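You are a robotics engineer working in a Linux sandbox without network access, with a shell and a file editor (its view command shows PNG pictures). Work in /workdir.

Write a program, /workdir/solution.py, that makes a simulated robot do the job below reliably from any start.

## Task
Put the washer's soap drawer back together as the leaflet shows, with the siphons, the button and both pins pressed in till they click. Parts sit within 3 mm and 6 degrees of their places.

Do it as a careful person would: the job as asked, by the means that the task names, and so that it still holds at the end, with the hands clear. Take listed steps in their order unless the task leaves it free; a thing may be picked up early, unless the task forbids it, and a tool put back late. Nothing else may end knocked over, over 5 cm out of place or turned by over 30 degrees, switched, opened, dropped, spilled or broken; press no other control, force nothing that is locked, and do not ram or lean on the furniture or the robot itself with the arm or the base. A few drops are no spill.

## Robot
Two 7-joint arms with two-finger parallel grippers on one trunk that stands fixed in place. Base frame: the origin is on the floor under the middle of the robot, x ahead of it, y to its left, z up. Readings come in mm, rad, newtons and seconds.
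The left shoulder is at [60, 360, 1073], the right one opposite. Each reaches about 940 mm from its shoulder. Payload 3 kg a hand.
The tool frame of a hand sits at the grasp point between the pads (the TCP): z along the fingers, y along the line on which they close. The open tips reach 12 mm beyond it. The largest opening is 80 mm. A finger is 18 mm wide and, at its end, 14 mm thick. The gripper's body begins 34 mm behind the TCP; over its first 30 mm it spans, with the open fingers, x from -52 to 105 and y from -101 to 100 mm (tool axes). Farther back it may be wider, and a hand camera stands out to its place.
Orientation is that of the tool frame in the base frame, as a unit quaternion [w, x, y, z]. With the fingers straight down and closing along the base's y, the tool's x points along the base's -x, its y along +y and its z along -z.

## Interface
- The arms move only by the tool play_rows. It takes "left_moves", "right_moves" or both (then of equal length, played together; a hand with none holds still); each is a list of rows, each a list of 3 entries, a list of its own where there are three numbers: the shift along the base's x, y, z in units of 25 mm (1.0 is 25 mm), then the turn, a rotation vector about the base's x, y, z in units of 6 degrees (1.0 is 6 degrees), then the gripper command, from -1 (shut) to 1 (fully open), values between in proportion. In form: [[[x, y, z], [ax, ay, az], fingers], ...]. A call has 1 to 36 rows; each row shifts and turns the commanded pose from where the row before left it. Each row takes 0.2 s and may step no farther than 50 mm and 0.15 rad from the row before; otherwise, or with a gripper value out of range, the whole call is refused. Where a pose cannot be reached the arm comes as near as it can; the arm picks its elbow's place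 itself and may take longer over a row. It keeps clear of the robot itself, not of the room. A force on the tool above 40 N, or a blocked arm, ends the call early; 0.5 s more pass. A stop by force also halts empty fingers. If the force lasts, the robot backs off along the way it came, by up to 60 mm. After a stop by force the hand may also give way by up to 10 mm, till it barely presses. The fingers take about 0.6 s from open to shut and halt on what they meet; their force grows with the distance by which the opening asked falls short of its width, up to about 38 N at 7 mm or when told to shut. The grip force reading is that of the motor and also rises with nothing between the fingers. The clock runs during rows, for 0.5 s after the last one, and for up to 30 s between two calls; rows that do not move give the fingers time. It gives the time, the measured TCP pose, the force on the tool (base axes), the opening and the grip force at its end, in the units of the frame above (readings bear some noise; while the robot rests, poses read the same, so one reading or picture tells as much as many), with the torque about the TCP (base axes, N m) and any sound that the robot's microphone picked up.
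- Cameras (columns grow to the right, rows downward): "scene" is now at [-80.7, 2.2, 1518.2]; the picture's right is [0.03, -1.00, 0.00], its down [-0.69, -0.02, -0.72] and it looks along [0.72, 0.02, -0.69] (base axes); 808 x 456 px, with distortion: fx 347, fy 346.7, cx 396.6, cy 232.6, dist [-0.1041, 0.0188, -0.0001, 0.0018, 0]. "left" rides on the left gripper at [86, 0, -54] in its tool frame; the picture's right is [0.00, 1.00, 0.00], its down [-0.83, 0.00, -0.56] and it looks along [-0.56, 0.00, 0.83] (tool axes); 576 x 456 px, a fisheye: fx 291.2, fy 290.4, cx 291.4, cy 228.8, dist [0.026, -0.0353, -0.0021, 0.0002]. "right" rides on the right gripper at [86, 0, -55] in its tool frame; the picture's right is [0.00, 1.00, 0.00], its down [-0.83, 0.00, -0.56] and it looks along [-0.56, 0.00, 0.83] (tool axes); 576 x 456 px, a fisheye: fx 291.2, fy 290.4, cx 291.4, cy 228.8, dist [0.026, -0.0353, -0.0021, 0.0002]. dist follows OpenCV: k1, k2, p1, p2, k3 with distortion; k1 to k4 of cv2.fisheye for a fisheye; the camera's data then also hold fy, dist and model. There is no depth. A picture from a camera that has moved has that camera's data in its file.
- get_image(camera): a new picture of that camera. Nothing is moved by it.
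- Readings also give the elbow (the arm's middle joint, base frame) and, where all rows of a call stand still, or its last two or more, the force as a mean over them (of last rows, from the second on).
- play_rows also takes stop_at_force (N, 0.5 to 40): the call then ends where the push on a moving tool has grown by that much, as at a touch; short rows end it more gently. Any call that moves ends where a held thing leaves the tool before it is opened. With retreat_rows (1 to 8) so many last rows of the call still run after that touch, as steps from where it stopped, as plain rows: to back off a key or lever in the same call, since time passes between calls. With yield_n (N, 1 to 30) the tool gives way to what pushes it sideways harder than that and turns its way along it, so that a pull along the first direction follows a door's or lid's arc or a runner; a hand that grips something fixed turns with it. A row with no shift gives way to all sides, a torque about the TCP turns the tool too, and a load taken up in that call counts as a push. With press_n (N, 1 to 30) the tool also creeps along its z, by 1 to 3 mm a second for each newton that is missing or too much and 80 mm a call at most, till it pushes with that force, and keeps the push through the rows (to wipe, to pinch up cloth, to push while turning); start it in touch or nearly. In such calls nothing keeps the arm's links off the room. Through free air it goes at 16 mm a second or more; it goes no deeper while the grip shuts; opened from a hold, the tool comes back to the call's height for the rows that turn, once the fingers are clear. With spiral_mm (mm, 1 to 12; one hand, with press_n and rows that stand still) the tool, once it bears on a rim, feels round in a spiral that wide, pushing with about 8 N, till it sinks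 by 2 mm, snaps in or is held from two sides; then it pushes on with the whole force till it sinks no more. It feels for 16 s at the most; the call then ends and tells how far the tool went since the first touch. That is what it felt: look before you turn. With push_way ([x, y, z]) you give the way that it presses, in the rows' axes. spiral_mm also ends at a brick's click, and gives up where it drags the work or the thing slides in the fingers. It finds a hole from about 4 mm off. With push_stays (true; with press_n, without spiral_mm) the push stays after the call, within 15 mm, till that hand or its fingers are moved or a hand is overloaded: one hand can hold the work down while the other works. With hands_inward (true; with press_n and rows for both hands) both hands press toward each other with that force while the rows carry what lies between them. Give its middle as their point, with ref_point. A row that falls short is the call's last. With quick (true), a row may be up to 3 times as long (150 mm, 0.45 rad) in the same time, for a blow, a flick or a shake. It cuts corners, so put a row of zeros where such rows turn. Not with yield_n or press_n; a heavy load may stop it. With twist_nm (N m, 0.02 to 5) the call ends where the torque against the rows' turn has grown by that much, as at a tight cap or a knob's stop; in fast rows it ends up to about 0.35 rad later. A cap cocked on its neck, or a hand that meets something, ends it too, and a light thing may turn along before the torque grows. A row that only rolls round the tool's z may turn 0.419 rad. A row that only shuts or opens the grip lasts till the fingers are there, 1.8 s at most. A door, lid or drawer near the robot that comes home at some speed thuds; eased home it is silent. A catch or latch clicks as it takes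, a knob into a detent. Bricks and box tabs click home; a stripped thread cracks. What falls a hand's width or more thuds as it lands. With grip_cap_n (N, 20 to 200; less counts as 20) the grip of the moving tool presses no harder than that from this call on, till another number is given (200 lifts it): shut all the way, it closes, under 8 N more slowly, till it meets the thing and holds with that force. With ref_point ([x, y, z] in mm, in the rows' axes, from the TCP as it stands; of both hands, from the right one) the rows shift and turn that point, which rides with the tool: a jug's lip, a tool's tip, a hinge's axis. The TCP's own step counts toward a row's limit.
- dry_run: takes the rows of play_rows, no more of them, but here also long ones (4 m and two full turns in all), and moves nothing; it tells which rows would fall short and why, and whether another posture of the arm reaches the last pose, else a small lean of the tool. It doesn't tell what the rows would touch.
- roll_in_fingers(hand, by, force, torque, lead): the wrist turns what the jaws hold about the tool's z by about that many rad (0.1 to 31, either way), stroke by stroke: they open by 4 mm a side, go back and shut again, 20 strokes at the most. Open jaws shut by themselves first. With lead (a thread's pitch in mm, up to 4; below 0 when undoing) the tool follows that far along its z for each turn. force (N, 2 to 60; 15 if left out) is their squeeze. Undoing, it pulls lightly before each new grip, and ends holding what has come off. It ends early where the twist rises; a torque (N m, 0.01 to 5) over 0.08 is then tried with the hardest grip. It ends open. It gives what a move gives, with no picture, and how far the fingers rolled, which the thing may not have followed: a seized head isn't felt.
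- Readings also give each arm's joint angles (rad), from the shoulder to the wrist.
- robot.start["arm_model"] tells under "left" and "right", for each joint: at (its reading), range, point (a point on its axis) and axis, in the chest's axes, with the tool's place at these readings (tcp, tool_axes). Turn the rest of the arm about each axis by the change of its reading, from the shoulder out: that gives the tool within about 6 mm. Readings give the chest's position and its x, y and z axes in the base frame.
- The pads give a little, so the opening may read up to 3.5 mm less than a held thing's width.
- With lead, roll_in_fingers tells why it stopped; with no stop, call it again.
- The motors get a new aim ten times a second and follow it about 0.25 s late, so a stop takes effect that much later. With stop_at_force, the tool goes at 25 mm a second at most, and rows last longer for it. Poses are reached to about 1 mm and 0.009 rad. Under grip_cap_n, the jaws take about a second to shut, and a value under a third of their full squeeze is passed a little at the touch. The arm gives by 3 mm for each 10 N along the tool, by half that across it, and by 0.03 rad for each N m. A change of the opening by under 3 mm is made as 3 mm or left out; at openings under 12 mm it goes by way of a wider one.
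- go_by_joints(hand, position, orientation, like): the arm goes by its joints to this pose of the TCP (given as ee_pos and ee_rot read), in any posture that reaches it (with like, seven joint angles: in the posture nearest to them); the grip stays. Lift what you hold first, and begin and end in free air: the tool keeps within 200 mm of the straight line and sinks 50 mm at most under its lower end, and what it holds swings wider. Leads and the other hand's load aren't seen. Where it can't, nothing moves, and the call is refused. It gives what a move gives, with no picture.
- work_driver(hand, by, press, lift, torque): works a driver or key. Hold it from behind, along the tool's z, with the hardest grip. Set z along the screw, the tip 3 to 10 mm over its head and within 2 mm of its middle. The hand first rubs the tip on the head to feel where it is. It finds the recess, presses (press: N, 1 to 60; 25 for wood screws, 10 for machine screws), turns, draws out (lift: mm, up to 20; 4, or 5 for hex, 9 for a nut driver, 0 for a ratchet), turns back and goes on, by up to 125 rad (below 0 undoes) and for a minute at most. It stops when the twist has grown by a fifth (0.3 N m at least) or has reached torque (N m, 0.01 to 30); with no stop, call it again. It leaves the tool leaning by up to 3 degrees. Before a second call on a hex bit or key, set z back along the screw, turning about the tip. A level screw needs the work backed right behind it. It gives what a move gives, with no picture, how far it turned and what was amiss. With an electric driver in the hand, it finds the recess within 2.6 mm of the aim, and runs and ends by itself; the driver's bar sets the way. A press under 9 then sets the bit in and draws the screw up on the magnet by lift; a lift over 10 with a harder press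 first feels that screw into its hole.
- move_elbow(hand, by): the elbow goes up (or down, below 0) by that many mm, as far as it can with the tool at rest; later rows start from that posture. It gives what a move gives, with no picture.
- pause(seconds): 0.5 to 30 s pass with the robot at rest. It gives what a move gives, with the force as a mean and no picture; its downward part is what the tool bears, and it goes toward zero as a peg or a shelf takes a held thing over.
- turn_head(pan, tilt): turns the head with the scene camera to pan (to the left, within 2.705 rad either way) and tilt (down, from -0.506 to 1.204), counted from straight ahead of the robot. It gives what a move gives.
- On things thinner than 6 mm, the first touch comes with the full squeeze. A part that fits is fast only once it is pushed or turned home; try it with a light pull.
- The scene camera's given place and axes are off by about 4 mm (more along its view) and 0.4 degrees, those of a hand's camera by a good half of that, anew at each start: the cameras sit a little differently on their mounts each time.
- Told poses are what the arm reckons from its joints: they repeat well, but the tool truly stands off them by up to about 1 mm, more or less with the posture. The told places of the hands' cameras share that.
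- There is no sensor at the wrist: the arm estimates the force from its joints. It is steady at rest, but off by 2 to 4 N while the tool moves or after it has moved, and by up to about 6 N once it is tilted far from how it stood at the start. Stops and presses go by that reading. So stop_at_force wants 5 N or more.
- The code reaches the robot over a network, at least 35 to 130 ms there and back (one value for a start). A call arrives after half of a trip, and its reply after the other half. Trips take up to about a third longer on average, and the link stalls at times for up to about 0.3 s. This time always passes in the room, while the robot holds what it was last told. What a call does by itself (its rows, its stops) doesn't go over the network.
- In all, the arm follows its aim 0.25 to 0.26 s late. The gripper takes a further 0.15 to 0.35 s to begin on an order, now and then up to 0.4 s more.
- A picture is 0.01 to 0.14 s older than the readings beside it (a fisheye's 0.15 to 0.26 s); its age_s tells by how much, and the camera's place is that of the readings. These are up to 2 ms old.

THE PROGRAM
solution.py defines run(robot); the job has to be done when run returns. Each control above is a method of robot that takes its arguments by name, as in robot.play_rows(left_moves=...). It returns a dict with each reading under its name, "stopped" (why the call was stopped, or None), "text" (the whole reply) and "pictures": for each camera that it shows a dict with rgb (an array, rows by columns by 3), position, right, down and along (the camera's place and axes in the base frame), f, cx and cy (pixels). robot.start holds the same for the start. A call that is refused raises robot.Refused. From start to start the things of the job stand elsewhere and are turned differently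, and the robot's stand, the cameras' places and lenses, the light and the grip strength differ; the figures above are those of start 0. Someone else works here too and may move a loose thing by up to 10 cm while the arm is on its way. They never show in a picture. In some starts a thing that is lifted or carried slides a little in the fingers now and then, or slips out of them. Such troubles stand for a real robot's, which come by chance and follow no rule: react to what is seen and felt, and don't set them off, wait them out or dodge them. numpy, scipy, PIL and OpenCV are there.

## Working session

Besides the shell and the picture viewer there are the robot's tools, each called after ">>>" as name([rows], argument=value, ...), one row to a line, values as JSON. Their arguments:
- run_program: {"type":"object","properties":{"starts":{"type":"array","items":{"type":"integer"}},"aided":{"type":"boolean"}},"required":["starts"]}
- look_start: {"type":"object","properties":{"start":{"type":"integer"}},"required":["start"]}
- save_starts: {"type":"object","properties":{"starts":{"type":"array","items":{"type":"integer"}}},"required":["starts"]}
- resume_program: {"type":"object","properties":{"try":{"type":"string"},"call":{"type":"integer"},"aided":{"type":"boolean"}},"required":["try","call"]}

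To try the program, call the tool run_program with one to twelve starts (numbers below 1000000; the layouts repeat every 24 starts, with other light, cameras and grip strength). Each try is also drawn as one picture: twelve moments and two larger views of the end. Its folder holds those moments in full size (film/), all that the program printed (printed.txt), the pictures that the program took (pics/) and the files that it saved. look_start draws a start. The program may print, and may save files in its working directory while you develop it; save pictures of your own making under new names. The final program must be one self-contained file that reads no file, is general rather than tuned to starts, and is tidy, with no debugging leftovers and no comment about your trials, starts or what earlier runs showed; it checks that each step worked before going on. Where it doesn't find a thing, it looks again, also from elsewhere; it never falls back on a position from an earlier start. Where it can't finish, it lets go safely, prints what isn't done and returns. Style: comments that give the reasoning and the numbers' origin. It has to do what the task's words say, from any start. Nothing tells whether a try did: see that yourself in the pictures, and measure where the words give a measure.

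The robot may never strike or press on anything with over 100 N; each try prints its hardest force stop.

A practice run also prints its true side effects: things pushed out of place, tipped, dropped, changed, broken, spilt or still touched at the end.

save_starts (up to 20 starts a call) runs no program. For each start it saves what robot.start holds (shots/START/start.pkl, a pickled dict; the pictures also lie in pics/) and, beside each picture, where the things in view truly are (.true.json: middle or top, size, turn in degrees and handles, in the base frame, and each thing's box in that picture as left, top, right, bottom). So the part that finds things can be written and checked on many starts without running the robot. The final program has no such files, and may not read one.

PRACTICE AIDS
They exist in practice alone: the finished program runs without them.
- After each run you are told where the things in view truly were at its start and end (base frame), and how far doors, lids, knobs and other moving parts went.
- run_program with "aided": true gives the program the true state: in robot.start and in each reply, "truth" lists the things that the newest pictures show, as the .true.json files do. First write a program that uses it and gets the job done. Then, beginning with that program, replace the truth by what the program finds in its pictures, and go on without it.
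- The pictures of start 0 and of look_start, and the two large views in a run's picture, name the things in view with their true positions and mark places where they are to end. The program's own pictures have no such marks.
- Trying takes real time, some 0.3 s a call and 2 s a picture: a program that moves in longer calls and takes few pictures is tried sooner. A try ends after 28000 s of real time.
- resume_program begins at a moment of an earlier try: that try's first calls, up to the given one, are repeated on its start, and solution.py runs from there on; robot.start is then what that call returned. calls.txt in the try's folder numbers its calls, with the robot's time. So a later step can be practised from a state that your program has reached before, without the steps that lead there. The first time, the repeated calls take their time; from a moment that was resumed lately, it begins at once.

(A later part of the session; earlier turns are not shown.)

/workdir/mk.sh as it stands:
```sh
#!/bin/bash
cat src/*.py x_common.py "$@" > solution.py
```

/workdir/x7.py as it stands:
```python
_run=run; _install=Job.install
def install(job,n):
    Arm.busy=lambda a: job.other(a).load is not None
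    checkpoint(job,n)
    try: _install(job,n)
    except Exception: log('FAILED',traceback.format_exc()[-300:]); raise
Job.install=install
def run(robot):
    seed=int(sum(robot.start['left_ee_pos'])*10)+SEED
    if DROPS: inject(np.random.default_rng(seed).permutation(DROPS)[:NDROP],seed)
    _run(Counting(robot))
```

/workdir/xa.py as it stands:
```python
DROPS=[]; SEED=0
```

>>> run_program(starts=[100,101,102,104,106,107,108,109,110,111,112,113])

```text
start 100: the program ran to its end; ended at 773 s after 416 calls; force stops 0; side effects: none; picture: runs/034_start100/film.png
truly, at the start (base frame, mm): soap drawer body middle [793.0, 140.0, 772.0], turned 93.0 degrees; strainer middle [694.0, 366.0, 778.0], turned -87.0 degrees; gel gate middle [697.0, 316.0, 779.0], turned -87.0 degrees; prewash divider middle [691.0, 416.0, 778.0], turned -87.0 degrees; softener cup middle [628.0, 511.0, 762.0], turned -159.0 degrees; bleach cup middle [549.0, 430.0, 762.0], turned -177.0 degrees; cup cover middle [628.0, -25.0, 749.0], turned -97.0 degrees; drawer front middle [837.0, -131.0, 775.0], turned -105.0 degrees; softener siphon middle [709.0, -188.0, 751.0], turned 155.0 degrees; bleach siphon middle [523.0, -334.0, 751.0], turned 129.0 degrees; release button middle [582.0, -269.0, 751.0], turned -46.0 degrees; locking pin middle [715.0, -31.0, 748.0], turned 4.0 degrees; locking pin middle [900.0, -215.0, 748.0], turned -20.0 degrees; pin holder middle [730.0, -300.0, 752.0], turned -90.0 degrees; draining block middle [694.0, 366.0, 751.0], turned -87.0 degrees
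truly, at the end (base frame, mm): soap drawer body middle [703.0, 177.0, 772.0], turned -177.0 degrees; strainer middle [797.0, 210.0, 776.0], turned -176.0 degrees; gel gate middle [730.0, 206.0, 777.0], turned -176.0 degrees; prewash divider middle [670.0, 202.0, 777.0], turned -177.0 degrees; softener cup middle [741.0, 140.0, 766.0], turned 4.0 degrees; bleach cup middle [672.0, 136.0, 766.0], turned -177.0 degrees; cup cover middle [706.0, 138.0, 804.0], turned 4.0 degrees; drawer front middle [586.0, 171.0, 775.0], turned -177.0 degrees; softener siphon middle [741.0, 140.0, 781.0], turned -175.0 degrees; bleach siphon middle [672.0, 136.0, 781.0], turned 176.0 degrees; release button middle [808.0, 144.0, 794.0], turned -86.0 degrees; locking pin middle [599.0, 213.0, 796.0], turned -75.0 degrees; locking pin middle [604.0, 129.0, 797.0], turned -99.0 degrees
All parts were fitted.

start 101: the program ran to its end; ended at 830 s after 446 calls; force stops 0; side effects: none; picture: runs/034_start101/film.png
truly, at the start (base frame, mm): soap drawer body middle [774.0, -3.0, 772.0], turned 4.0 degrees; strainer middle [761.0, 206.0, 778.0], turned -51.0 degrees; gel gate middle [793.0, 167.0, 779.0], turned -51.0 degrees; prewash divider middle [730.0, 245.0, 778.0], turned -51.0 degrees; softener cup middle [579.0, 252.0, 762.0], turned -82.0 degrees; bleach cup middle [688.0, 419.0, 762.0], turned 8.0 degrees; cup cover middle [557.0, 83.0, 749.0], turned 89.0 degrees; drawer front middle [564.0, -254.0, 775.0], turned -57.0 degrees; softener siphon middle [603.0, -467.0, 751.0], turned 44.0 degrees; bleach siphon middle [618.0, -353.0, 751.0], turned -2.0 degrees; release button middle [836.0, -194.0, 751.0], turned 134.0 degrees; locking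 pin middle [552.0, -119.0, 748.0], turned -108.0 degrees; locking pin middle [678.0, -149.0, 748.0], turned -153.0 degrees; draining block middle [761.0, 206.0, 751.0], turned -51.0 degrees; pin holder middle [730.0, -350.0, 752.0], turned -90.0 degrees
truly, at the end (base frame, mm): soap drawer body middle [642.0, 45.0, 772.0], turned 168.0 degrees; strainer middle [741.0, 52.0, 776.0], turned -12.0 degrees; gel gate middle [676.0, 66.0, 777.0], turned -12.0 degrees; prewash divider middle [617.0, 78.0, 777.0], turned -12.0 degrees; softener cup middle [668.0, 0.0, 766.0], turned -13.0 degrees; bleach cup middle [602.0, 14.0, 766.0], turned 168.0 degrees; cup cover middle [636.0, 7.0, 804.0], turned 168.0 degrees; drawer front middle [527.0, 70.0, 775.0], turned 168.0 degrees; softener siphon middle [668.0, 0.0, 781.0], turned -30.0 degrees; bleach siphon middle [602.0, 14.0, 781.0], turned 169.0 degrees; release button middle [734.0, -14.0, 794.0], turned -112.0 degrees; locking pin middle [534.0, 25.0, 796.0], turned -91.0 degrees; locking pin middle [551.0, 107.0, 796.0], turned -110.0 degrees
All parts were fitted.

start 102: the program ran to its end; ended at 777 s after 362 calls; force stops 1, the hardest at 40 N; side effects: none; picture: runs/034_start102/film.png
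truly, at the start (base frame, mm): soap drawer body middle [600.0, 19.0, 772.0], turned 24.0 degrees; strainer middle [679.0, 295.0, 778.0], turned -101.0 degrees; gel gate middle [669.0, 246.0, 779.0], turned -101.0 degrees; prewash divider middle [689.0, 344.0, 778.0], turned -101.0 degrees; softener cup middle [530.0, 364.0, 762.0], turned 156.0 degrees; bleach cup middle [455.0, 227.0, 762.0], turned 46.0 degrees; cup cover middle [378.0, -10.0, 749.0], turned -67.0 degrees; drawer front middle [655.0, -206.0, 775.0], turned 88.0 degrees; softener siphon middle [474.0, -156.0, 751.0], turned 59.0 degrees; bleach siphon middle [418.0, -319.0, 751.0], turned -72.0 degrees; release button middle [686.0, -124.0, 751.0], turned -169.0 degrees; locking pin middle [770.0, -246.0, 748.0], turned -109.0 degrees; locking pin middle [763.0, -453.0, 748.0], turned 41.0 degrees; draining block middle [679.0, 295.0, 751.0], turned -101.0 degrees; pin holder middle [580.0, -400.0, 752.0], turned -90.0 degrees; leaflet middle [853.0, 17.0, 873.0], turned -90.0 degrees
truly, at the end (base frame, mm): soap drawer body middle [579.0, 54.0, 772.0], turned -171.0 degrees; strainer middle [669.0, 96.0, 776.0], turned -171.0 degrees; gel gate middle [603.0, 86.0, 777.0], turned -171.0 degrees; prewash divider middle [543.0, 77.0, 777.0], turned -171.0 degrees; softener cup middle [621.0, 21.0, 766.0], turned -171.0 degrees; bleach cup middle [552.0, 10.0, 766.0], turned 9.0 degrees; cup cover middle [587.0, 16.0, 804.0], turned 9.0 degrees; drawer front middle [659.0, -209.0, 775.0], turned 87.0 degrees; softener siphon middle [621.0, 21.0, 781.0], turned -173.0 degrees; bleach siphon middle [552.0, 10.0, 781.0], turned -168.0 degrees; release button middle [686.0, 32.0, 794.0], turned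 51.0 degrees; locking pin middle [770.0, -246.0, 748.0], turned -109.0 degrees; locking pin middle [763.0, -453.0, 748.0], turned 41.0 degrees; pin holder middle [580.0, -400.0, 752.0], turned -90.0 degrees
Stopped: the front lies where the fingers cannot get at it.
Not fitted: front, first pin, second pin.

start 104: the program ran to its end; ended at 695 s after 384 calls; force stops 0; side effects: none; picture: runs/034_start104/film.png
truly, at the start (base frame, mm): soap drawer body middle [594.0, 128.0, 772.0], turned -174.0 degrees; strainer middle [724.0, 355.0, 778.0], turned -87.0 degrees; gel gate middle [726.0, 305.0, 779.0], turned -87.0 degrees; prewash divider middle [722.0, 405.0, 778.0], turned -87.0 degrees; softener cup middle [584.0, 319.0, 762.0], turned -64.0 degrees; bleach cup middle [491.0, 420.0, 762.0], turned -94.0 degrees; cup cover middle [812.0, 78.0, 749.0], turned -110.0 degrees; drawer front middle [852.0, -335.0, 775.0], turned 169.0 degrees; softener siphon middle [522.0, -12.0, 751.0], turned -85.0 degrees; bleach siphon middle [697.0, -71.0, 751.0], turned 162.0 degrees; release button middle [498.0, -304.0, 751.0], turned -100.0 degrees; locking pin middle [639.0, -408.0, 748.0], turned -88.0 degrees; locking pin middle [618.0, -161.0, 748.0], turned 109.0 degrees; draining block middle [724.0, 355.0, 751.0], turned -87.0 degrees; pin holder middle [680.0, -350.0, 752.0], turned -90.0 degrees
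truly, at the end (base frame, mm): soap drawer body middle [595.0, 128.0, 772.0], turned -172.0 degrees; strainer middle [687.0, 168.0, 776.0], turned -172.0 degrees; gel gate middle [620.0, 160.0, 777.0], turned -172.0 degrees; prewash divider middle [561.0, 151.0, 777.0], turned -172.0 degrees; softener cup middle [636.0, 95.0, 766.0], turned 8.0 degrees; bleach cup middle [569.0, 85.0, 766.0], turned 9.0 degrees; cup cover middle [602.0, 90.0, 804.0], turned 8.0 degrees; drawer front middle [479.0, 112.0, 775.0], turned -173.0 degrees; softener siphon middle [636.0, 95.0, 781.0], turned -174.0 degrees; bleach siphon middle [569.0, 85.0, 781.0], turned -172.0 degrees; release button middle [702.0, 104.0, 794.0], turned 97.0 degrees; locking pin middle [489.0, 156.0, 796.0], turned 87.0 degrees; locking pin middle [501.0, 73.0, 796.0], turned 107.0 degrees
All parts were fitted.

start 106: the program ran to its end; ended at 768 s after 420 calls; force stops 0; side effects: none; picture: runs/034_start106/film.png
truly, at the start (base frame, mm): soap drawer body middle [790.0, 26.0, 772.0], turned -84.0 degrees; strainer middle [819.0, 292.0, 778.0], turned -72.0 degrees; gel gate middle [835.0, 244.0, 779.0], turned -72.0 degrees; prewash divider middle [804.0, 339.0, 778.0], turned -72.0 degrees; softener cup middle [537.0, 197.0, 762.0], turned 6.0 degrees; bleach cup middle [496.0, 46.0, 762.0], turned -123.0 degrees; cup cover middle [595.0, -106.0, 749.0], turned 36.0 degrees; drawer front middle [834.0, -218.0, 775.0], turned -179.0 degrees; softener siphon middle [737.0, -319.0, 751.0], turned -175.0 degrees; bleach siphon middle [687.0, -233.0, 751.0], turned 117.0 degrees; release button middle [818.0, -354.0, 751.0], turned 171.0 degrees; locking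 pin middle [621.0, -254.0, 748.0], turned 169.0 degrees; locking pin middle [597.0, -341.0, 748.0], turned 78.0 degrees; pin holder middle [730.0, -400.0, 752.0], turned -90.0 degrees
truly, at the end (base frame, mm): soap drawer body middle [677.0, 134.0, 772.0], turned -84.0 degrees; strainer middle [641.0, 226.0, 776.0], turned -84.0 degrees; gel gate middle [647.0, 159.0, 777.0], turned -84.0 degrees; prewash divider middle [652.0, 99.0, 777.0], turned -84.0 degrees; softener cup middle [713.0, 172.0, 766.0], turned 96.0 degrees; bleach cup middle [719.0, 105.0, 766.0], turned 96.0 degrees; cup cover middle [715.0, 139.0, 804.0], turned 96.0 degrees; drawer front middle [689.0, 17.0, 775.0], turned -84.0 degrees; softener siphon middle [713.0, 172.0, 781.0], turned -75.0 degrees; bleach siphon middle [719.0, 105.0, 781.0], turned -83.0 degrees; release button middle [706.0, 239.0, 794.0], turned -162.0 degrees; locking pin middle [729.0, 37.0, 796.0], turned 176.0 degrees; locking pin middle [645.0, 29.0, 796.0], turned 176.0 degrees
All parts were fitted.

start 107: the program ran to its end; ended at 655 s after 366 calls; force stops 0; side effects: none; picture: runs/034_start107/film.png
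truly, at the start (base frame, mm): soap drawer body middle [588.0, 143.0, 772.0], turned 79.0 degrees; strainer middle [660.0, 384.0, 778.0], turned -69.0 degrees; gel gate middle [678.0, 337.0, 779.0], turned -69.0 degrees; prewash divider middle [642.0, 430.0, 778.0], turned -69.0 degrees; softener cup middle [782.0, 213.0, 762.0], turned 98.0 degrees; bleach cup middle [642.0, 559.0, 762.0], turned -89.0 degrees; cup cover middle [483.0, 485.0, 749.0], turned 68.0 degrees; drawer front middle [618.0, -334.0, 775.0], turned 98.0 degrees; softener siphon middle [789.0, -87.0, 751.0], turned -106.0 degrees; bleach siphon middle [442.0, 167.0, 751.0], turned 131.0 degrees; release button middle [515.0, -116.0, 751.0], turned 12.0 degrees; locking pin middle [745.0, -30.0, 748.0], turned -102.0 degrees; locking pin middle [541.0, -237.0, 748.0], turned 149.0 degrees; draining block middle [660.0, 384.0, 751.0], turned -69.0 degrees
truly, at the end (base frame, mm): soap drawer body middle [597.0, 120.0, 772.0], turned -116.0 degrees; strainer middle [616.0, 218.0, 776.0], turned -116.0 degrees; gel gate middle [585.0, 158.0, 777.0], turned -116.0 degrees; prewash divider middle [558.0, 104.0, 777.0], turned -116.0 degrees; softener cup middle [648.0, 135.0, 766.0], turned 64.0 degrees; bleach cup middle [618.0, 73.0, 766.0], turned -116.0 degrees; cup cover middle [632.0, 104.0, 804.0], turned 64.0 degrees; drawer front middle [546.0, 16.0, 775.0], turned -116.0 degrees; softener siphon middle [648.0, 135.0, 781.0], turned -116.0 degrees; bleach siphon middle [618.0, 73.0, 781.0], turned -116.0 degrees; release button middle [678.0, 195.0, 794.0], turned 154.0 degrees; locking pin middle [515.0, 48.0, 796.0], turned 144.0 degrees; locking pin middle [590.0, 11.0, 797.0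], turned 143.0 degrees; draining block middle [660.0, 384.0, 751.0], turned -69.0 degrees
All parts were fitted.

start 108: the program ran to its end; ended at 813 s after 432 calls; force stops 1, the hardest at 40 N; side effects: none; picture: runs/034_start108/film.png
truly, at the start (base frame, mm): soap drawer body middle [797.0, 30.0, 772.0], turned 138.0 degrees; strainer middle [735.0, 295.0, 778.0], turned -113.0 degrees; gel gate middle [716.0, 249.0, 779.0], turned -113.0 degrees; prewash divider middle [755.0, 341.0, 778.0], turned -113.0 degrees; softener cup middle [561.0, 383.0, 762.0], turned 172.0 degrees; bleach cup middle [592.0, 150.0, 762.0], turned 109.0 degrees; cup cover middle [571.0, -9.0, 749.0], turned 60.0 degrees; drawer front middle [836.0, -205.0, 775.0], turned -170.0 degrees; softener siphon middle [677.0, -162.0, 751.0], turned 109.0 degrees; bleach siphon middle [741.0, -186.0, 751.0], turned -83.0 degrees; release button middle [677.0, -244.0, 751.0], turned -141.0 degrees; locking pin middle [572.0, -375.0, 748.0], turned -80.0 degrees; locking pin middle [543.0, -309.0, 748.0], turned -149.0 degrees; pin holder middle [780.0, -350.0, 752.0], turned -90.0 degrees; draining block middle [735.0, 295.0, 751.0], turned -113.0 degrees
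truly, at the end (base frame, mm): soap drawer body middle [705.0, 71.0, 772.0], turned -116.0 degrees; strainer middle [722.0, 169.0, 776.0], turned 64.0 degrees; gel gate middle [693.0, 110.0, 777.0], turned 64.0 degrees; prewash divider middle [667.0, 55.0, 777.0], turned 64.0 degrees; softener cup middle [755.0, 87.0, 766.0], turned -116.0 degrees; bleach cup middle [725.0, 25.0, 766.0], turned -116.0 degrees; cup cover middle [741.0, 55.0, 804.0], turned -116.0 degrees; drawer front middle [653.0, -33.0, 775.0], turned -117.0 degrees; softener siphon middle [755.0, 87.0, 781.0], turned -117.0 degrees; bleach siphon middle [725.0, 25.0, 781.0], turned -122.0 degrees; release button middle [785.0, 146.0, 794.0], turned 167.0 degrees; locking pin middle [622.0, -1.0, 797.0], turned 161.0 degrees; locking pin middle [698.0, -38.0, 796.0], turned 147.0 degrees
All parts were fitted.

start 109: the program ran to its end; ended at 616 s after 325 calls; force stops 0; side effects: none; picture: runs/034_start109/film.png
truly, at the start (base frame, mm): soap drawer body middle [793.0, 130.0, 772.0], turned 59.0 degrees; strainer middle [793.0, 375.0, 778.0], turned -90.0 degrees; gel gate middle [793.0, 325.0, 779.0], turned -90.0 degrees; prewash divider middle [793.0, 425.0, 778.0], turned -90.0 degrees; softener cup middle [891.0, 386.0, 762.0], turned 100.0 degrees; bleach cup middle [685.0, 469.0, 762.0], turned 142.0 degrees; cup cover middle [591.0, 190.0, 749.0], turned -79.0 degrees; drawer front middle [733.0, -71.0, 775.0], turned -94.0 degrees; softener siphon middle [619.0, -113.0, 751.0], turned 109.0 degrees; bleach siphon middle [729.0, -139.0, 751.0], turned -1.0 degrees; release button middle [880.0, -76.0, 751.0], turned -106.0 degrees; locking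 pin middle [598.0, 19.0, 748.0], turned -157.0 degrees; locking pin middle [550.0, -245.0, 748.0], turned -163.0 degrees; draining block middle [793.0, 375.0, 751.0], turned -90.0 degrees; pin holder middle [780.0, -250.0, 752.0], turned -90.0 degrees
truly, at the end (base frame, mm): soap drawer body middle [745.0, 144.0, 772.0], turned -107.0 degrees; strainer middle [747.0, 245.0, 776.0], turned 73.0 degrees; gel gate middle [728.0, 180.0, 777.0], turned 73.0 degrees; prewash divider middle [710.0, 123.0, 777.0], turned 73.0 degrees; softener cup middle [793.0, 168.0, 766.0], turned -107.0 degrees; bleach cup middle [772.0, 101.0, 766.0], turned -107.0 degrees; cup cover middle [783.0, 134.0, 804.0], turned 73.0 degrees; drawer front middle [670.0, -113.0, 775.0], turned 86.0 degrees; softener siphon middle [793.0, 168.0, 781.0], turned -98.0 degrees; bleach siphon middle [772.0, 101.0, 781.0], turned -127.0 degrees; release button middle [880.0, -66.0, 751.0], turned -136.0 degrees; locking pin middle [598.0, 19.0, 748.0], turned -157.0 degrees; locking pin middle [550.0, -245.0, 748.0], turned -163.0 degrees
Stopped: the button lies where the fingers cannot get at it.
Not fitted: button, front, first pin, second pin.

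start 110: the program ran to its end; ended at 756 s after 403 calls; force stops 0; side effects: none; picture: runs/034_start110/film.png
truly, at the start (base frame, mm): soap drawer body middle [524.0, 65.0, 772.0], turned 26.0 degrees; strainer middle [708.0, 343.0, 778.0], turned -105.0 degrees; gel gate middle [695.0, 295.0, 779.0], turned -105.0 degrees; prewash divider middle [721.0, 391.0, 778.0], turned -105.0 degrees; softener cup middle [718.0, -11.0, 762.0], turned 122.0 degrees; bleach cup middle [482.0, 376.0, 762.0], turned -117.0 degrees; cup cover middle [693.0, -217.0, 749.0], turned -11.0 degrees; drawer front middle [410.0, -149.0, 775.0], turned 1.0 degrees; softener siphon middle [695.0, -434.0, 751.0], turned 179.0 degrees; bleach siphon middle [555.0, -423.0, 751.0], turned -169.0 degrees; release button middle [856.0, -284.0, 751.0], turned -26.0 degrees; locking pin middle [769.0, -343.0, 748.0], turned -110.0 degrees; locking pin middle [549.0, -98.0, 748.0], turned -40.0 degrees; pin holder middle [630.0, -350.0, 752.0], turned -90.0 degrees; draining block middle [708.0, 343.0, 751.0], turned -105.0 degrees
truly, at the end (base frame, mm): soap drawer body middle [526.0, 66.0, 772.0], turned 26.0 degrees; strainer middle [451.0, 0.0, 776.0], turned 26.0 degrees; gel gate middle [512.0, 29.0, 777.0], turned 26.0 degrees; prewash divider middle [566.0, 55.0, 777.0], turned 26.0 degrees; softener cup middle [476.0, 85.0, 766.0], turned -154.0 degrees; bleach cup middle [538.0, 116.0, 766.0], turned -154.0 degrees; cup cover middle [508.0, 101.0, 804.0], turned 26.0 degrees; drawer front middle [632.0, 118.0, 775.0], turned 26.0 degrees; softener siphon middle [476.0, 85.0, 781.0], turned -173.0 degrees; bleach siphon middle [538.0, 116.0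, 781.0], turned -153.0 degrees; release button middle [416.0, 57.0, 794.0], turned 107.0 degrees; locking pin middle [636.0, 72.0, 796.0], turned 124.0 degrees; locking pin middle [599.0, 148.0, 796.0], turned 136.0 degrees; pin holder middle [630.0, -350.0, 752.0], turned -90.0 degrees
All parts were fitted.

start 111: the program ran to its end; ended at 957 s after 483 calls; force stops 0; side effects: none; picture: runs/034_start111/film.png
truly, at the start (base frame, mm): soap drawer body middle [728.0, 112.0, 772.0], turned 106.0 degrees; strainer middle [766.0, 354.0, 778.0], turned -59.0 degrees; gel gate middle [792.0, 311.0, 779.0], turned -59.0 degrees; prewash divider middle [740.0, 397.0, 778.0], turned -59.0 degrees; softener cup middle [483.0, 297.0, 762.0], turned -119.0 degrees; bleach cup middle [507.0, 482.0, 762.0], turned 77.0 degrees; cup cover middle [513.0, 138.0, 749.0], turned -93.0 degrees; drawer front middle [726.0, -137.0, 775.0], turned 176.0 degrees; softener siphon middle [590.0, -88.0, 751.0], turned 112.0 degrees; bleach siphon middle [520.0, 3.0, 751.0], turned 141.0 degrees; release button middle [648.0, -307.0, 751.0], turned -32.0 degrees; locking pin middle [484.0, -172.0, 748.0], turned -114.0 degrees; locking pin middle [661.0, -70.0, 748.0], turned -106.0 degrees; pin holder middle [680.0, -250.0, 752.0], turned -90.0 degrees; draining block middle [766.0, 354.0, 751.0], turned -59.0 degrees
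truly, at the end (base frame, mm): soap drawer body middle [664.0, 176.0, 772.0], turned -74.0 degrees; strainer middle [611.0, 260.0, 776.0], turned -74.0 degrees; gel gate middle [629.0, 196.0, 777.0], turned -74.0 degrees; prewash divider middle [646.0, 137.0, 777.0], turned -74.0 degrees; softener cup middle [691.0, 221.0, 766.0], turned -74.0 degrees; bleach cup middle [710.0, 154.0, 766.0], turned 106.0 degrees; cup cover middle [701.0, 188.0, 804.0], turned 106.0 degrees; drawer front middle [696.0, 63.0, 775.0], turned -74.0 degrees; softener siphon middle [691.0, 221.0, 781.0], turned -118.0 degrees; bleach siphon middle [710.0, 154.0, 781.0], turned -72.0 degrees; release button middle [673.0, 285.0, 794.0], turned 172.0 degrees; locking pin middle [732.0, 90.0, 796.0], turned -149.0 degrees; locking pin middle [651.0, 67.0, 796.0], turned -158.0 degrees
All parts were fitted.

start 112: the program ran to its end; ended at 982 s after 494 calls; force stops 0; side effects: none; picture: runs/034_start112/film.png
truly, at the start (base frame, mm): soap drawer body middle [780.0, 63.0, 772.0], turned -156.0 degrees; strainer middle [610.0, 415.0, 778.0], turned -86.0 degrees; gel gate middle [613.0, 365.0, 779.0], turned -86.0 degrees; prewash divider middle [607.0, 465.0, 778.0], turned -86.0 degrees; softener cup middle [509.0, 379.0, 762.0], turned -98.0 degrees; bleach cup middle [688.0, 578.0, 762.0], turned 17.0 degrees; cup cover middle [541.0, 59.0, 749.0], turned -52.0 degrees; drawer front middle [570.0, -160.0, 775.0], turned 10.0 degrees; softener siphon middle [833.0, -104.0, 751.0], turned 75.0 degrees; bleach siphon middle [590.0, -284.0, 751.0], turned 165.0 degrees; release button middle [772.0, -191.0, 751.0], turned 70.0 degrees; locking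 pin middle [762.0, -111.0, 748.0], turned -8.0 degrees; locking pin middle [651.0, -194.0, 748.0], turned -91.0 degrees; draining block middle [610.0, 415.0, 751.0], turned -86.0 degrees; pin holder middle [730.0, -250.0, 752.0], turned -90.0 degrees
truly, at the end (base frame, mm): soap drawer body middle [747.0, 155.0, 772.0], turned 85.0 degrees; strainer middle [766.0, 57.0, 776.0], turned 85.0 degrees; gel gate middle [771.0, 124.0, 777.0], turned 85.0 degrees; prewash divider middle [776.0, 184.0, 777.0], turned 85.0 degrees; softener cup middle [705.0, 123.0, 766.0], turned 85.0 degrees; bleach cup middle [710.0, 191.0, 766.0], turned -95.0 degrees; cup cover middle [707.0, 157.0, 804.0], turned 85.0 degrees; drawer front middle [757.0, 273.0, 775.0], turned 85.0 degrees; softener siphon middle [705.0, 123.0, 781.0], turned -103.0 degrees; bleach siphon middle [710.0, 191.0, 781.0], turned -81.0 degrees; release button middle [699.0, 56.0, 794.0], turned 93.0 degrees; locking pin middle [797.0, 253.0, 796.0], turned 160.0 degrees; locking pin middle [713.0, 260.0, 796.0], turned 167.0 degrees; draining block middle [610.0, 415.0, 751.0], turned -86.0 degrees
All parts were fitted.

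start 113: the program ran to its end; ended at 780 s after 426 calls; force stops 0; side effects: none; picture: runs/034_start113/film.png
truly, at the start (base frame, mm): soap drawer body middle [738.0, 53.0, 772.0], turned -11.0 degrees; strainer middle [810.0, 254.0, 778.0], turned -67.0 degrees; gel gate middle [829.0, 208.0, 779.0], turned -67.0 degrees; prewash divider middle [790.0, 300.0, 778.0], turned -67.0 degrees; softener cup middle [522.0, 142.0, 762.0], turned 80.0 degrees; bleach cup middle [676.0, 347.0, 762.0], turned -88.0 degrees; cup cover middle [522.0, -37.0, 749.0], turned -76.0 degrees; drawer front middle [838.0, -165.0, 775.0], turned 2.0 degrees; softener siphon middle [765.0, -116.0, 751.0], turned -105.0 degrees; bleach siphon middle [583.0, -191.0, 751.0], turned 110.0 degrees; release button middle [693.0, -80.0, 751.0], turned -24.0 degrees; locking pin middle [647.0, -257.0, 748.0], turned -113.0 degrees; locking pin middle [823.0, -472.0, 748.0], turned 176.0 degrees; draining block middle [810.0, 254.0, 751.0], turned -67.0 degrees; pin holder middle [730.0, -400.0, 752.0], turned -90.0 degrees
truly, at the end (base frame, mm): soap drawer body middle [672.0, 137.0, 772.0], turned -72.0 degrees; strainer middle [616.0, 219.0, 776.0], turned -72.0 degrees; gel gate middle [637.0, 155.0, 777.0], turned -72.0 degrees; prewash divider middle [655.0, 97.0, 777.0], turned -72.0 degrees; softener cup middle [697.0, 182.0, 766.0], turned -72.0 degrees; bleach cup middle [719.0, 117.0, 766.0], turned 109.0 degrees; cup cover middle [708.0, 150.0, 804.0], turned 108.0 degrees; drawer front middle [709.0, 25.0, 775.0], turned -72.0 degrees; softener siphon middle [697.0, 182.0, 781.0], turned -90.0 degrees; bleach siphon middle [719.0,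 117.0, 781.0], turned -70.0 degrees; release button middle [677.0, 246.0, 794.0], turned -50.0 degrees; locking pin middle [744.0, 53.0, 796.0], turned -152.0 degrees; locking pin middle [664.0, 27.0, 796.0], turned -172.0 degrees
All parts were fitted.
```

View /workdir/runs/034_start102/film.png

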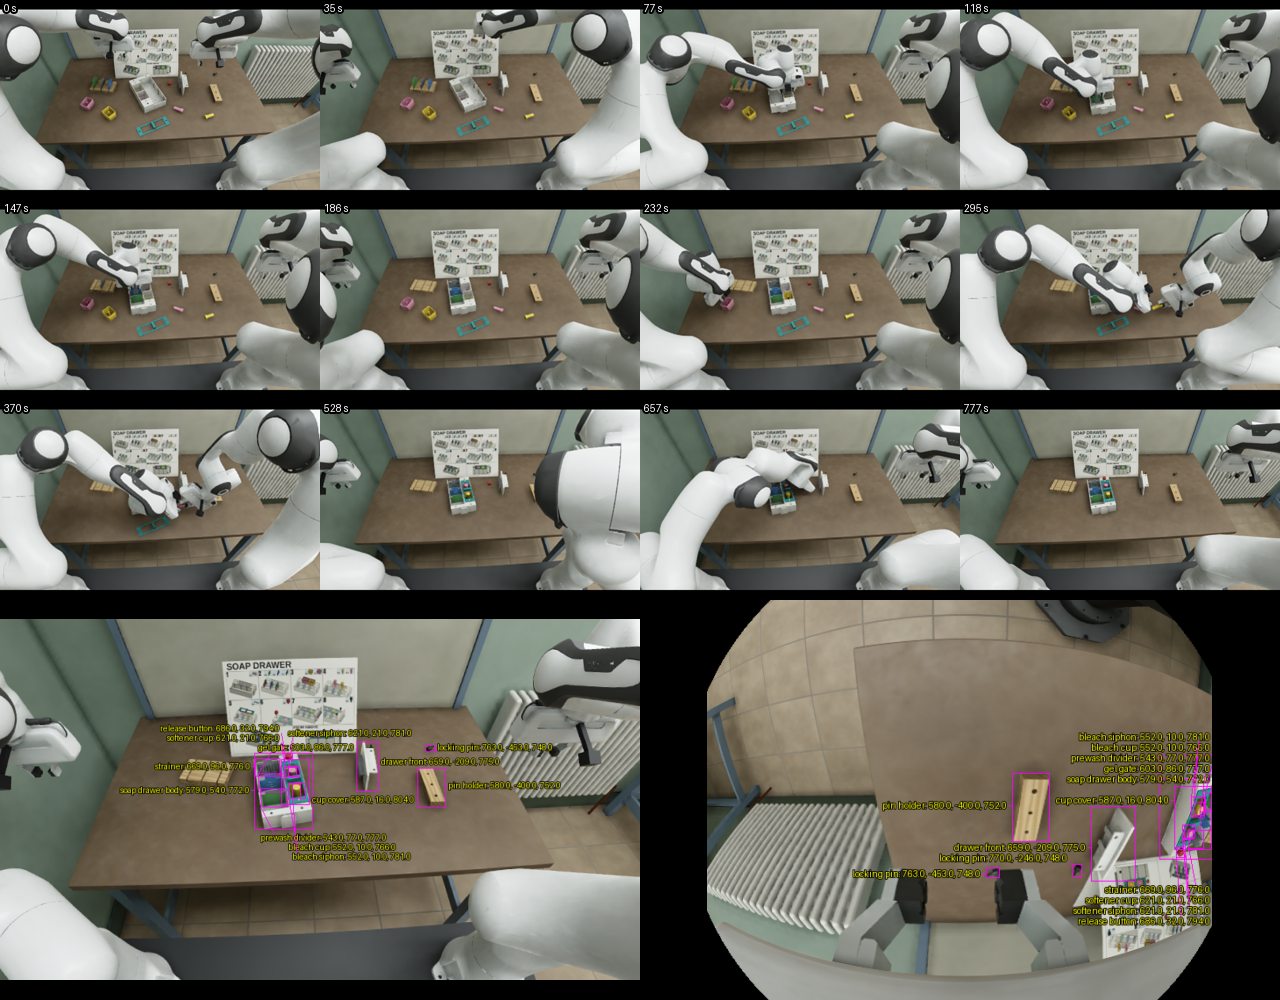

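```bash
cd /workdir; for s in 102 108 109; do echo == $s; ls runs/034_start$s; grep -v -E "s (play_rows|get_image)$" runs/034_start$s/calls.txt; ls runs/034_start$s/pics | grep png | tail -32 | tr '\n' ' '; done; tail -75 runs/034_start102/calls.txt | tr '\n' ';'
```

```text
== 102
calls.txt
film
film.png
pics
printed.txt
solution.py
175 339.4 s go_by_joints
213 413.3 s go_by_joints
272 552.6 s go_by_joints
292 618.8 s go_by_joints
343 744.4 s go_by_joints
261_left.png 270_left.png 272_left.png 280_right.png 282_right.png 284_right.png 286_right.png 289_right.png 295_right.png 297_right.png 299_right.png 301_right.png 305_left.png 315_right.png 317_right.png 319_right.png 321_right.png 325_left.png 332_right.png 337_right.png 339_right.png 341_right.png 344_left.png 360_left.png 362_left.png 364_left.png 367_left.png 369_left.png 377_left.png 385_left.png 391_right.png 393_right.png == 108
calls.txt
film
film.png
pics
printed.txt
solution.py
201 382.1 s go_by_joints
259 486.7 s go_by_joints
290 548.6 s go_by_joints
323 610.5 s go_by_joints
388 728.1 s go_by_joints
259_left.png 274_left.png 282_left.png 284_left.png 293_left.png 298_right.png 310_right.png 312_right.png 321_right.png 333_right.png 340_right.png 344_left.png 347_left.png 367_right.png 375_right.png 377_right.png 382_right.png 391_right.png 393_right.png 401_right.png 409_right.png 413_left.png 415_left.png 435_right.png 443_right.png 451_right.png 455_left.png 457_left.png 471_left.png 473_left.png 476_left.png 478_left.png == 109
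calls.txt
film
film.png
pics
printed.txt
solution.py
244 457.9 s go_by_joints
163_left.png 165_left.png 177_left.png 179_left.png 188_left.png 190_left.png 199_left.png 202_right.png 214_right.png 217_right.png 225_right.png 233_right.png 237_left.png 239_left.png 257_left.png 268_left.png 272_right.png 283_right.png 290_right.png 294_left.png 297_left.png 313_left.png 322_left.png 324_left.png 332_left.png 336_right.png 347_right.png 350_right.png 359_right.png 361_right.png 363_right.png 365_right.png 288 601.1 s play_rows;289 607.8 s play_rows;290 607.9 s get_image;291 614.5 s play_rows;292 618.8 s go_by_joints;293 623.0 s play_rows;294 623.1 s get_image;295 626.7 s play_rows;296 626.8 s get_image;297 630.5 s play_rows;298 630.6 s get_image;299 642.3 s play_rows;300 648.4 s play_rows;301 648.5 s get_image;302 650.0 s play_rows;303 651.1 s play_rows;304 654.1 s play_rows;305 655.3 s play_rows;306 657.3 s play_rows;307 658.5 s play_rows;308 666.4 s play_rows;309 667.7 s play_rows;310 669.3 s play_rows;311 674.6 s play_rows;312 678.3 s play_rows;313 680.1 s play_rows;314 681.5 s play_rows;315 684.1 s play_rows;316 684.2 s get_image;317 687.1 s play_rows;318 687.2 s get_image;319 690.8 s play_rows;320 690.9 s get_image;321 694.5 s play_rows;322 694.6 s get_image;323 706.2 s play_rows;324 706.3 s get_image;325 707.9 s play_rows;326 709.1 s play_rows;327 711.3 s play_rows;328 712.5 s play_rows;329 714.3 s play_rows;330 715.5 s play_rows;331 719.4 s play_rows;332 719.5 s get_image;333 724.0 s play_rows;334 725.4 s play_rows;335 728.6 s play_rows;336 730.6 s play_rows;337 732.4 s play_rows;338 733.6 s play_rows;339 733.7 s get_image;340 734.9 s play_rows;341 739.1 s play_rows;342 742.4 s play_rows;343 744.4 s go_by_joints;344 748.6 s play_rows;345 748.7 s get_image;346 750.7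 s play_rows;347 750.8 s get_image;348 752.2 s play_rows;349 753.4 s play_rows;350 755.4 s play_rows;351 756.4 s play_rows;352 758.3 s play_rows;353 759.5 s play_rows;354 760.7 s play_rows;355 761.9 s play_rows;356 763.1 s play_rows;357 764.3 s play_rows;358 765.5 s play_rows;359 766.7 s play_rows;360 768.5 s play_rows;361 770.1 s play_rows;362 776.9 s play_rows;
```

```bash
cd /workdir; ./mk.sh xa.py x7.py; cat x_common.py | head -80
```

```text
import os, pickle, traceback
np.set_printoptions(precision=1,suppress=True,linewidth=200)
LOG=open('log.txt','w'); COUNT=[0,0]
def log(*a): print(f'[{COUNT[0]}]',*a,file=LOG,flush=True)
def extra(r): return ' | '.join(l for l in r['text'].replace('the force on the tool changed by as much as was asked; the commanded pose now lies on the row\'s line, as far along as the tool got','felt').split('\n') if not l.startswith(('stops so far','t:','left_','right_','chest','head','left joints','right joints')))[:330]
LAST={}; TRUE={}; HELD=[None]; RID=set()
TN={'body':'soap drawer body','front':'drawer front','cover':'cup cover','divider':'prewash divider','gate':'gel gate','button':'release button','first pin':'locking pin','second pin':'locking pin'}
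class Counting:
    def __init__(s,robot): s.robot=robot; s.start=robot.start; s.Refused=robot.Refused
    def __getattr__(s,what):
        def f(**a):
            COUNT[0]+=1; r=getattr(s.robot,what)(**a); e=extra(r)
            if what!="get_image" and (r['stopped'] or e.strip()): log('   >>',e)
            for k in {t['name'] for t in r.get('truth') or []}: LAST[k]=[t for t in r['truth'] if t['name']==k]
            for t in r.get('truth') or []:
                k=t['name']; c=np.array(t['centre']); old=TRUE.setdefault(k,[]); d=[np.linalg.norm(o-c) for o in old]
                if d and min(d)>4 and k!='locking pin' and k!=HELD[0]: k not in RID and log('   TRUTH moved',k,old[int(np.argmin(d))],'->',c,t['yaw'],t['tilt'])
                if k=='locking pin' and len(old)<2 and not(d and min(d)<4) or not d: old.append(c)
                else: old[int(np.argmin(d))]=c
            return r
        return f
def keep(tag,view,items,others=()):
    COUNT[1]+=1; n=f'v{COUNT[1]:03d}_{tag.replace(" ","")}'; p=dict(view.picture)
    p['rgb']=cv2.imencode('.png',np.ascontiguousarray(p['rgb']))[1]
    pickle.dump((p,view.tool,inverse(view.tool)@view.pose,view.opening,view.white,items,others),open(n+'.pkl','wb')); return n[:4]
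def note(what,*a):
    if what=='grasp': HELD[0]=TN.get(a[0],a[0])
    if what=='travel':
        if a[3]>2 or a[4]>.8 or abs(a[5].reading('joint angles')[2])>.7: log(what,a[0],a[1],f'{a[3]:.1f} {a[4]:.1f}',np.array(a[5].reading('joint angles')))
    elif what=='found': log(what,a[0],f'{a[1]:.2f}',None if a[2] is None else a[2][:3,3]) if a[1]<.5 else None
    elif what=='locate': log(what,a[0],keep(a[0],a[1],[(a[0],a[2].pose,a[3])],a[4]),f'{a[2].share:.2f} {a[2].rough:.2f}/{a[2].count}',offset(inverse(a[3])@a[2].pose))
    elif what=='load': log(what,a[0],keep('load'+a[0],a[1],[(a[0],a[2].pose,a[3])]),f'{a[2].share:.2f}/{a[2].count}',offset(inverse(a[4])@a[2].pose@inverse(a[3])@a[4]),a[1].opening)
    elif what in('down','press'): log(what,offset(inverse(a[1])@a[0].pose)*[1,1,-1,1,1,1],'F',np.array(a[0].reading('wrist_force')),a[0].reading('opening'))
    elif what=='tilt': log(what,a[0],keep('tilt'+a[0],a[1],[(a[0],a[2].pose,a[3])]),f'{a[2].share:.2f}/{a[2].count}',offset(inverse(a[4])@a[2].pose@inverse(a[3])@a[4]))
    elif what=='way': g=a[1].grip; log(what,a[0],a[1].arm.name,g.use,f'w{g.width:.0f} o{g.opening:.0f} lean{g.lean}',g.pose[:3,3],g.pose[:3,2]) if g.use=='pinch' or g.lean else 0
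    elif what=='again':
        n,f,views,job,place=a; ks=[keep('again'+n,v,[(n,f.pose,None)] if f.score else [],job.walls(n)) for v in views]; tr=LAST.get(TN.get(n,n))
        pickle.dump((n,f.score,f.pose,dict(job.at),dict(job.seated),job.area,place,tr,ks),open(f'again_{ks[0]}.pkl','wb'))
        log('AGAIN',n,ks[0],f'{f.score:.2f}',*((apply(f.pose,SHAPES[n].middle),'tilt',round(angle(f.pose[:3,2],Z)),'in body',apply(inverse(job.at['body'])@f.pose,SHAPES[n].middle)) if f.score else ()),'true',[(np.array(t['centre']),t['tilt']) for t in tr or []])
    elif what=='seated':
        n,arm,job=a; RID.add(TN.get(n,n)) if 'pin' not in n else 0
        log('SEATED',n,'true',[(apply(inverse(job.at['body']),t['centre']),t['tilt']) for t in LAST.get(TN.get(n,n),[])])
    elif what=='inspect':
        job,V=a; [keep('end',v,[]) for v in V]; pickle.dump((job.at,job.seated),open('end.pkl','wb'))
        log('INSPECT',*[f'{n}:{f.rough:.2f}/{f.count}' if (f:=sunk_at(V,SHAPES[n],job.pose(n),job.walls(n))) else n+':NONE' for n in job.seated])
    elif what=='miss': log(what,a[0]) if 2<np.abs(a[0]).max()<8 else None
    elif what=='touch': log(what,offset(inverse(a[2])@a[1]))
    else: log(what,*a)
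def checkpoint(job,tag):
    pickle.dump((COUNT[0],job.at,job.seated,job.area,[(a.mount,a.white,a.asked,a.aim) for a in job.arms]),open(f'cp_{tag.replace(" ","")}.pkl','wb')); log('== checkpoint',tag)
def inject(names,seed):
    "dev only: open the fingers once per named part at a random moment of its carry"
    rng=np.random.default_rng(seed); todo={n:1/rng.choice([12,45]) for n in names}; play=Arm.play; log('TO DROP',todo)
    def dropping(arm,poses,**o):
        if arm.load and arm.load.name in todo and not arm.busy() and len(poses) and apart(poses[-1],arm.aim)>3:
            k=rng.geometric(todo[arm.load.name])
            if k<=len(poses):
                del todo[arm.load.name]; (name,g,pose)=arm.load
                if k>1: play(arm,poses[:k-1],**o)
                arm.load=None; arm.asked=min(80,g.width+12); play(arm,(list(poses[k-1:])+[poses[-1]]*3)[:3],**o)
                place=apply(arm.pose@pose,SHAPES[name].middle); log('INJECT drop',name,place); arm.move(drawn_back(arm.aim,40),step=10); raise Lost(name,place)
        return play(arm,poses,**o)
    Arm.play=dropping
```

>>> run_program(starts=[102,108,109])

```text
start 102: the program ran to its end; ended at 651 s after 319 calls; force stops 1, the hardest at 40 N; side effects: none; picture: runs/035_start102/film.png
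truly, at the start (base frame, mm): soap drawer body middle [600.0, 19.0, 772.0], turned 24.0 degrees; strainer middle [679.0, 295.0, 778.0], turned -101.0 degrees; gel gate middle [669.0, 246.0, 779.0], turned -101.0 degrees; prewash divider middle [689.0, 344.0, 778.0], turned -101.0 degrees; softener cup middle [530.0, 364.0, 762.0], turned 156.0 degrees; bleach cup middle [455.0, 227.0, 762.0], turned 46.0 degrees; cup cover middle [378.0, -10.0, 749.0], turned -67.0 degrees; drawer front middle [655.0, -206.0, 775.0], turned 88.0 degrees; softener siphon middle [474.0, -156.0, 751.0], turned 59.0 degrees; bleach siphon middle [418.0, -319.0, 751.0], turned -72.0 degrees; release button middle [686.0, -124.0, 751.0], turned -169.0 degrees; locking pin middle [770.0, -246.0, 748.0], turned -109.0 degrees; locking pin middle [763.0, -453.0, 748.0], turned 41.0 degrees; draining block middle [679.0, 295.0, 751.0], turned -101.0 degrees; pin holder middle [580.0, -400.0, 752.0], turned -90.0 degrees; leaflet middle [853.0, 17.0, 873.0], turned -90.0 degrees
truly, at the end (base frame, mm): soap drawer body middle [577.0, 56.0, 772.0], turned -171.0 degrees; strainer middle [668.0, 97.0, 776.0], turned -171.0 degrees; gel gate middle [602.0, 87.0, 777.0], turned -171.0 degrees; prewash divider middle [542.0, 78.0, 777.0], turned -171.0 degrees; softener cup middle [619.0, 23.0, 766.0], turned -171.0 degrees; bleach cup middle [550.0, 13.0, 766.0], turned 9.0 degrees; cup cover middle [585.0, 17.0, 804.0], turned 9.0 degrees; drawer front middle [658.0, -208.0, 775.0], turned 87.0 degrees; softener siphon middle [619.0, 23.0, 781.0], turned -170.0 degrees; bleach siphon middle [550.0, 13.0, 781.0], turned -174.0 degrees; release button middle [685.0, 33.0, 794.0], turned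 57.0 degrees; locking pin middle [770.0, -246.0, 748.0], turned -109.0 degrees; locking pin middle [763.0, -453.0, 748.0], turned 41.0 degrees; pin holder middle [580.0, -400.0, 752.0], turned -90.0 degrees
Stopped: the front lies where the fingers cannot get at it.
Not fitted: front, first pin, second pin.

start 108: the program ran to its end; ended at 834 s after 441 calls; force stops 1, the hardest at 40 N; side effects: none; picture: runs/035_start108/film.png
truly, at the start (base frame, mm): soap drawer body middle [797.0, 30.0, 772.0], turned 138.0 degrees; strainer middle [735.0, 295.0, 778.0], turned -113.0 degrees; gel gate middle [716.0, 249.0, 779.0], turned -113.0 degrees; prewash divider middle [755.0, 341.0, 778.0], turned -113.0 degrees; softener cup middle [561.0, 383.0, 762.0], turned 172.0 degrees; bleach cup middle [592.0, 150.0, 762.0], turned 109.0 degrees; cup cover middle [571.0, -9.0, 749.0], turned 60.0 degrees; drawer front middle [836.0, -205.0, 775.0], turned -170.0 degrees; softener siphon middle [677.0, -162.0, 751.0], turned 109.0 degrees; bleach siphon middle [741.0, -186.0, 751.0], turned -83.0 degrees; release button middle [677.0, -244.0, 751.0], turned -141.0 degrees; locking pin middle [572.0, -375.0, 748.0], turned -80.0 degrees; locking pin middle [543.0, -309.0, 748.0], turned -149.0 degrees; pin holder middle [780.0, -350.0, 752.0], turned -90.0 degrees; draining block middle [735.0, 295.0, 751.0], turned -113.0 degrees
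truly, at the end (base frame, mm): soap drawer body middle [705.0, 72.0, 772.0], turned -118.0 degrees; strainer middle [726.0, 169.0, 776.0], turned 62.0 degrees; gel gate middle [694.0, 110.0, 777.0], turned 62.0 degrees; prewash divider middle [666.0, 57.0, 777.0], turned 62.0 degrees; softener cup middle [756.0, 86.0, 766.0], turned -118.0 degrees; bleach cup middle [723.0, 25.0, 766.0], turned -118.0 degrees; cup cover middle [740.0, 55.0, 804.0], turned -118.0 degrees; drawer front middle [650.0, -32.0, 775.0], turned -118.0 degrees; softener siphon middle [756.0, 86.0, 781.0], turned -119.0 degrees; bleach siphon middle [723.0, 25.0, 781.0], turned -125.0 degrees; release button middle [787.0, 144.0, 794.0], turned 141.0 degrees; locking pin middle [695.0, -37.0, 796.0], turned 163.0 degrees; locking pin middle [621.0, 2.0, 796.0], turned -143.0 degrees
All parts were fitted.

start 109: the program ran to its end; ended at 1314 s after 551 calls; force stops 0; side effects: none; picture: runs/035_start109/film.png
truly, at the start (base frame, mm): soap drawer body middle [793.0, 130.0, 772.0], turned 59.0 degrees; strainer middle [793.0, 375.0, 778.0], turned -90.0 degrees; gel gate middle [793.0, 325.0, 779.0], turned -90.0 degrees; prewash divider middle [793.0, 425.0, 778.0], turned -90.0 degrees; softener cup middle [891.0, 386.0, 762.0], turned 100.0 degrees; bleach cup middle [685.0, 469.0, 762.0], turned 142.0 degrees; cup cover middle [591.0, 190.0, 749.0], turned -79.0 degrees; drawer front middle [733.0, -71.0, 775.0], turned -94.0 degrees; softener siphon middle [619.0, -113.0, 751.0], turned 109.0 degrees; bleach siphon middle [729.0, -139.0, 751.0], turned -1.0 degrees; release button middle [880.0, -76.0, 751.0], turned -106.0 degrees; locking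 pin middle [598.0, 19.0, 748.0], turned -157.0 degrees; locking pin middle [550.0, -245.0, 748.0], turned -163.0 degrees; draining block middle [793.0, 375.0, 751.0], turned -90.0 degrees; pin holder middle [780.0, -250.0, 752.0], turned -90.0 degrees
truly, at the end (base frame, mm): soap drawer body middle [745.0, 127.0, 772.0], turned -107.0 degrees; strainer middle [746.0, 226.0, 776.0], turned 73.0 degrees; gel gate middle [727.0, 162.0, 777.0], turned 73.0 degrees; prewash divider middle [710.0, 105.0, 777.0], turned 73.0 degrees; softener cup middle [792.0, 151.0, 766.0], turned -107.0 degrees; bleach cup middle [773.0, 84.0, 766.0], turned -107.0 degrees; cup cover middle [783.0, 117.0, 804.0], turned 73.0 degrees; drawer front middle [669.0, -114.0, 775.0], turned 85.0 degrees; softener siphon middle [792.0, 151.0, 781.0], turned -100.0 degrees; bleach siphon middle [773.0, 84.0, 781.0], turned -98.0 degrees; release button middle [868.0, -33.0, 749.0], turned -130.0 degrees; locking pin middle [598.0, 19.0, 748.0], turned -157.0 degrees; locking pin middle [550.0, -245.0, 748.0], turned -163.0 degrees
Stopped: the button could not be fitted.
Not fitted: button, front, first pin, second pin.
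```

```bash
cd /workdir; cut -c1-260 runs/035_start102/log.txt | awk -F'[][]' '$2>=235' | grep -v -E "press|down" | head -90
```

```text
[238]    >> stopped in row 5 (left hand): felt
[241] SEATED cover true []
[241] == checkpoint button
[243] locate button v053 1.00 1.00/61 [-0.  -0.3  2.6 -2.7 -0.  -0. ]
[246]    >> stopped in row 6 (left hand): felt
[246] touch [ -0.9  -1.1 -21.4   0.8  -0.    0.2]
[251] travel right 930 0.3 0.3 [ 1.   0.7 -0.8  1.7  0.5  1.  -2. ]
[253] travel right 930 0.7 0.3 [ 1.2  0.8 -1.   1.7  0.8  1.1 -0.6]
[255] travel right 930 0.4 0.3 [ 1.3  1.  -1.2  1.7  1.   1.2  0.9]
[256] AGAIN button v054 0.71 [ 685.6 -123.6  749.3] tilt 92 in body [-76.4 193.9   9.3] true []
[257] travel right 930 1.3 0.2 [ 1.9  0.7 -2.4  2.6  0.5  1.2 -0.9]
[259] locate button v058 0.82 0.86/71 [ 0.   0.7 -0.6  0.8  0.   0. ]
[264] grasp button 28.9 29.0
[267]    >> stopped in row 4 (left hand): the force on the tool passed its limit at 40 N (the readings are from after the stop); the commanded pose is now the measured one
[267] travel left 822 22.4 0.3 [ 1.1  1.1 -0.4  1.2 -0.4  0.9 -1.3]
[268] TROUBLE the left hand met something on its way
[270]    >> stopped in row 15 (left hand): felt
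[280] AGAIN button v059 0.83 [517.  232.2 750.4] tilt 91 in body [  35.8 -183.5   10.4] true []
[282] locate button v063 0.95 0.95/62 [ 0.  -0.  -1.  -0.1 -0.  -0. ]
[287] grasp button 6.5 8.0
[289] travel left 773 0.5 0.4 [-0.4  0.9  1.   2.5  0.1 -0.2 -1.3]
[290] load button v064 0.42/26 [-0.6  0.  -0.1 -0.  -0.  -0.3] 6.5
[290] unwind right 0 [ 1.9  0.7 -2.4  2.6  0.5  1.2 -0.9]
[295] meet [-0.7  0.7 -0.4  0.  -0.   0. ]
[296] grasp button 20.5 22.0
[299] tilt button v065 0.83/48 [ 0.8 -0.3  0.3 -0.   0.1 -0. ]
[301] travel left 879 0.7 0.4 [-2.6  0.9  2.2  2.6 -0.7  1.3  0.1]
[303] locate body v066 0.82 0.83/476 [-0.7 -0.3 -0.8  0.   0.  -0.4]
[303] load button v067 0.88/43 [ 0.  -0.   0.6 -0.   0.   0. ] 20.2
[305] locate body v068 0.81 0.81/518 [-0.2  0.3 -1.   0.   0.   0.1]
[305] load button v069 0.93/43 [ 0.  -0.   0.6 -0.   0.   0. ] 20.2
[315]    >> heard: snap
[318] snapped True
[318] SEATED button true []
[318] == checkpoint front
[318] FAILED y' else self.freeing_moves(name)
```

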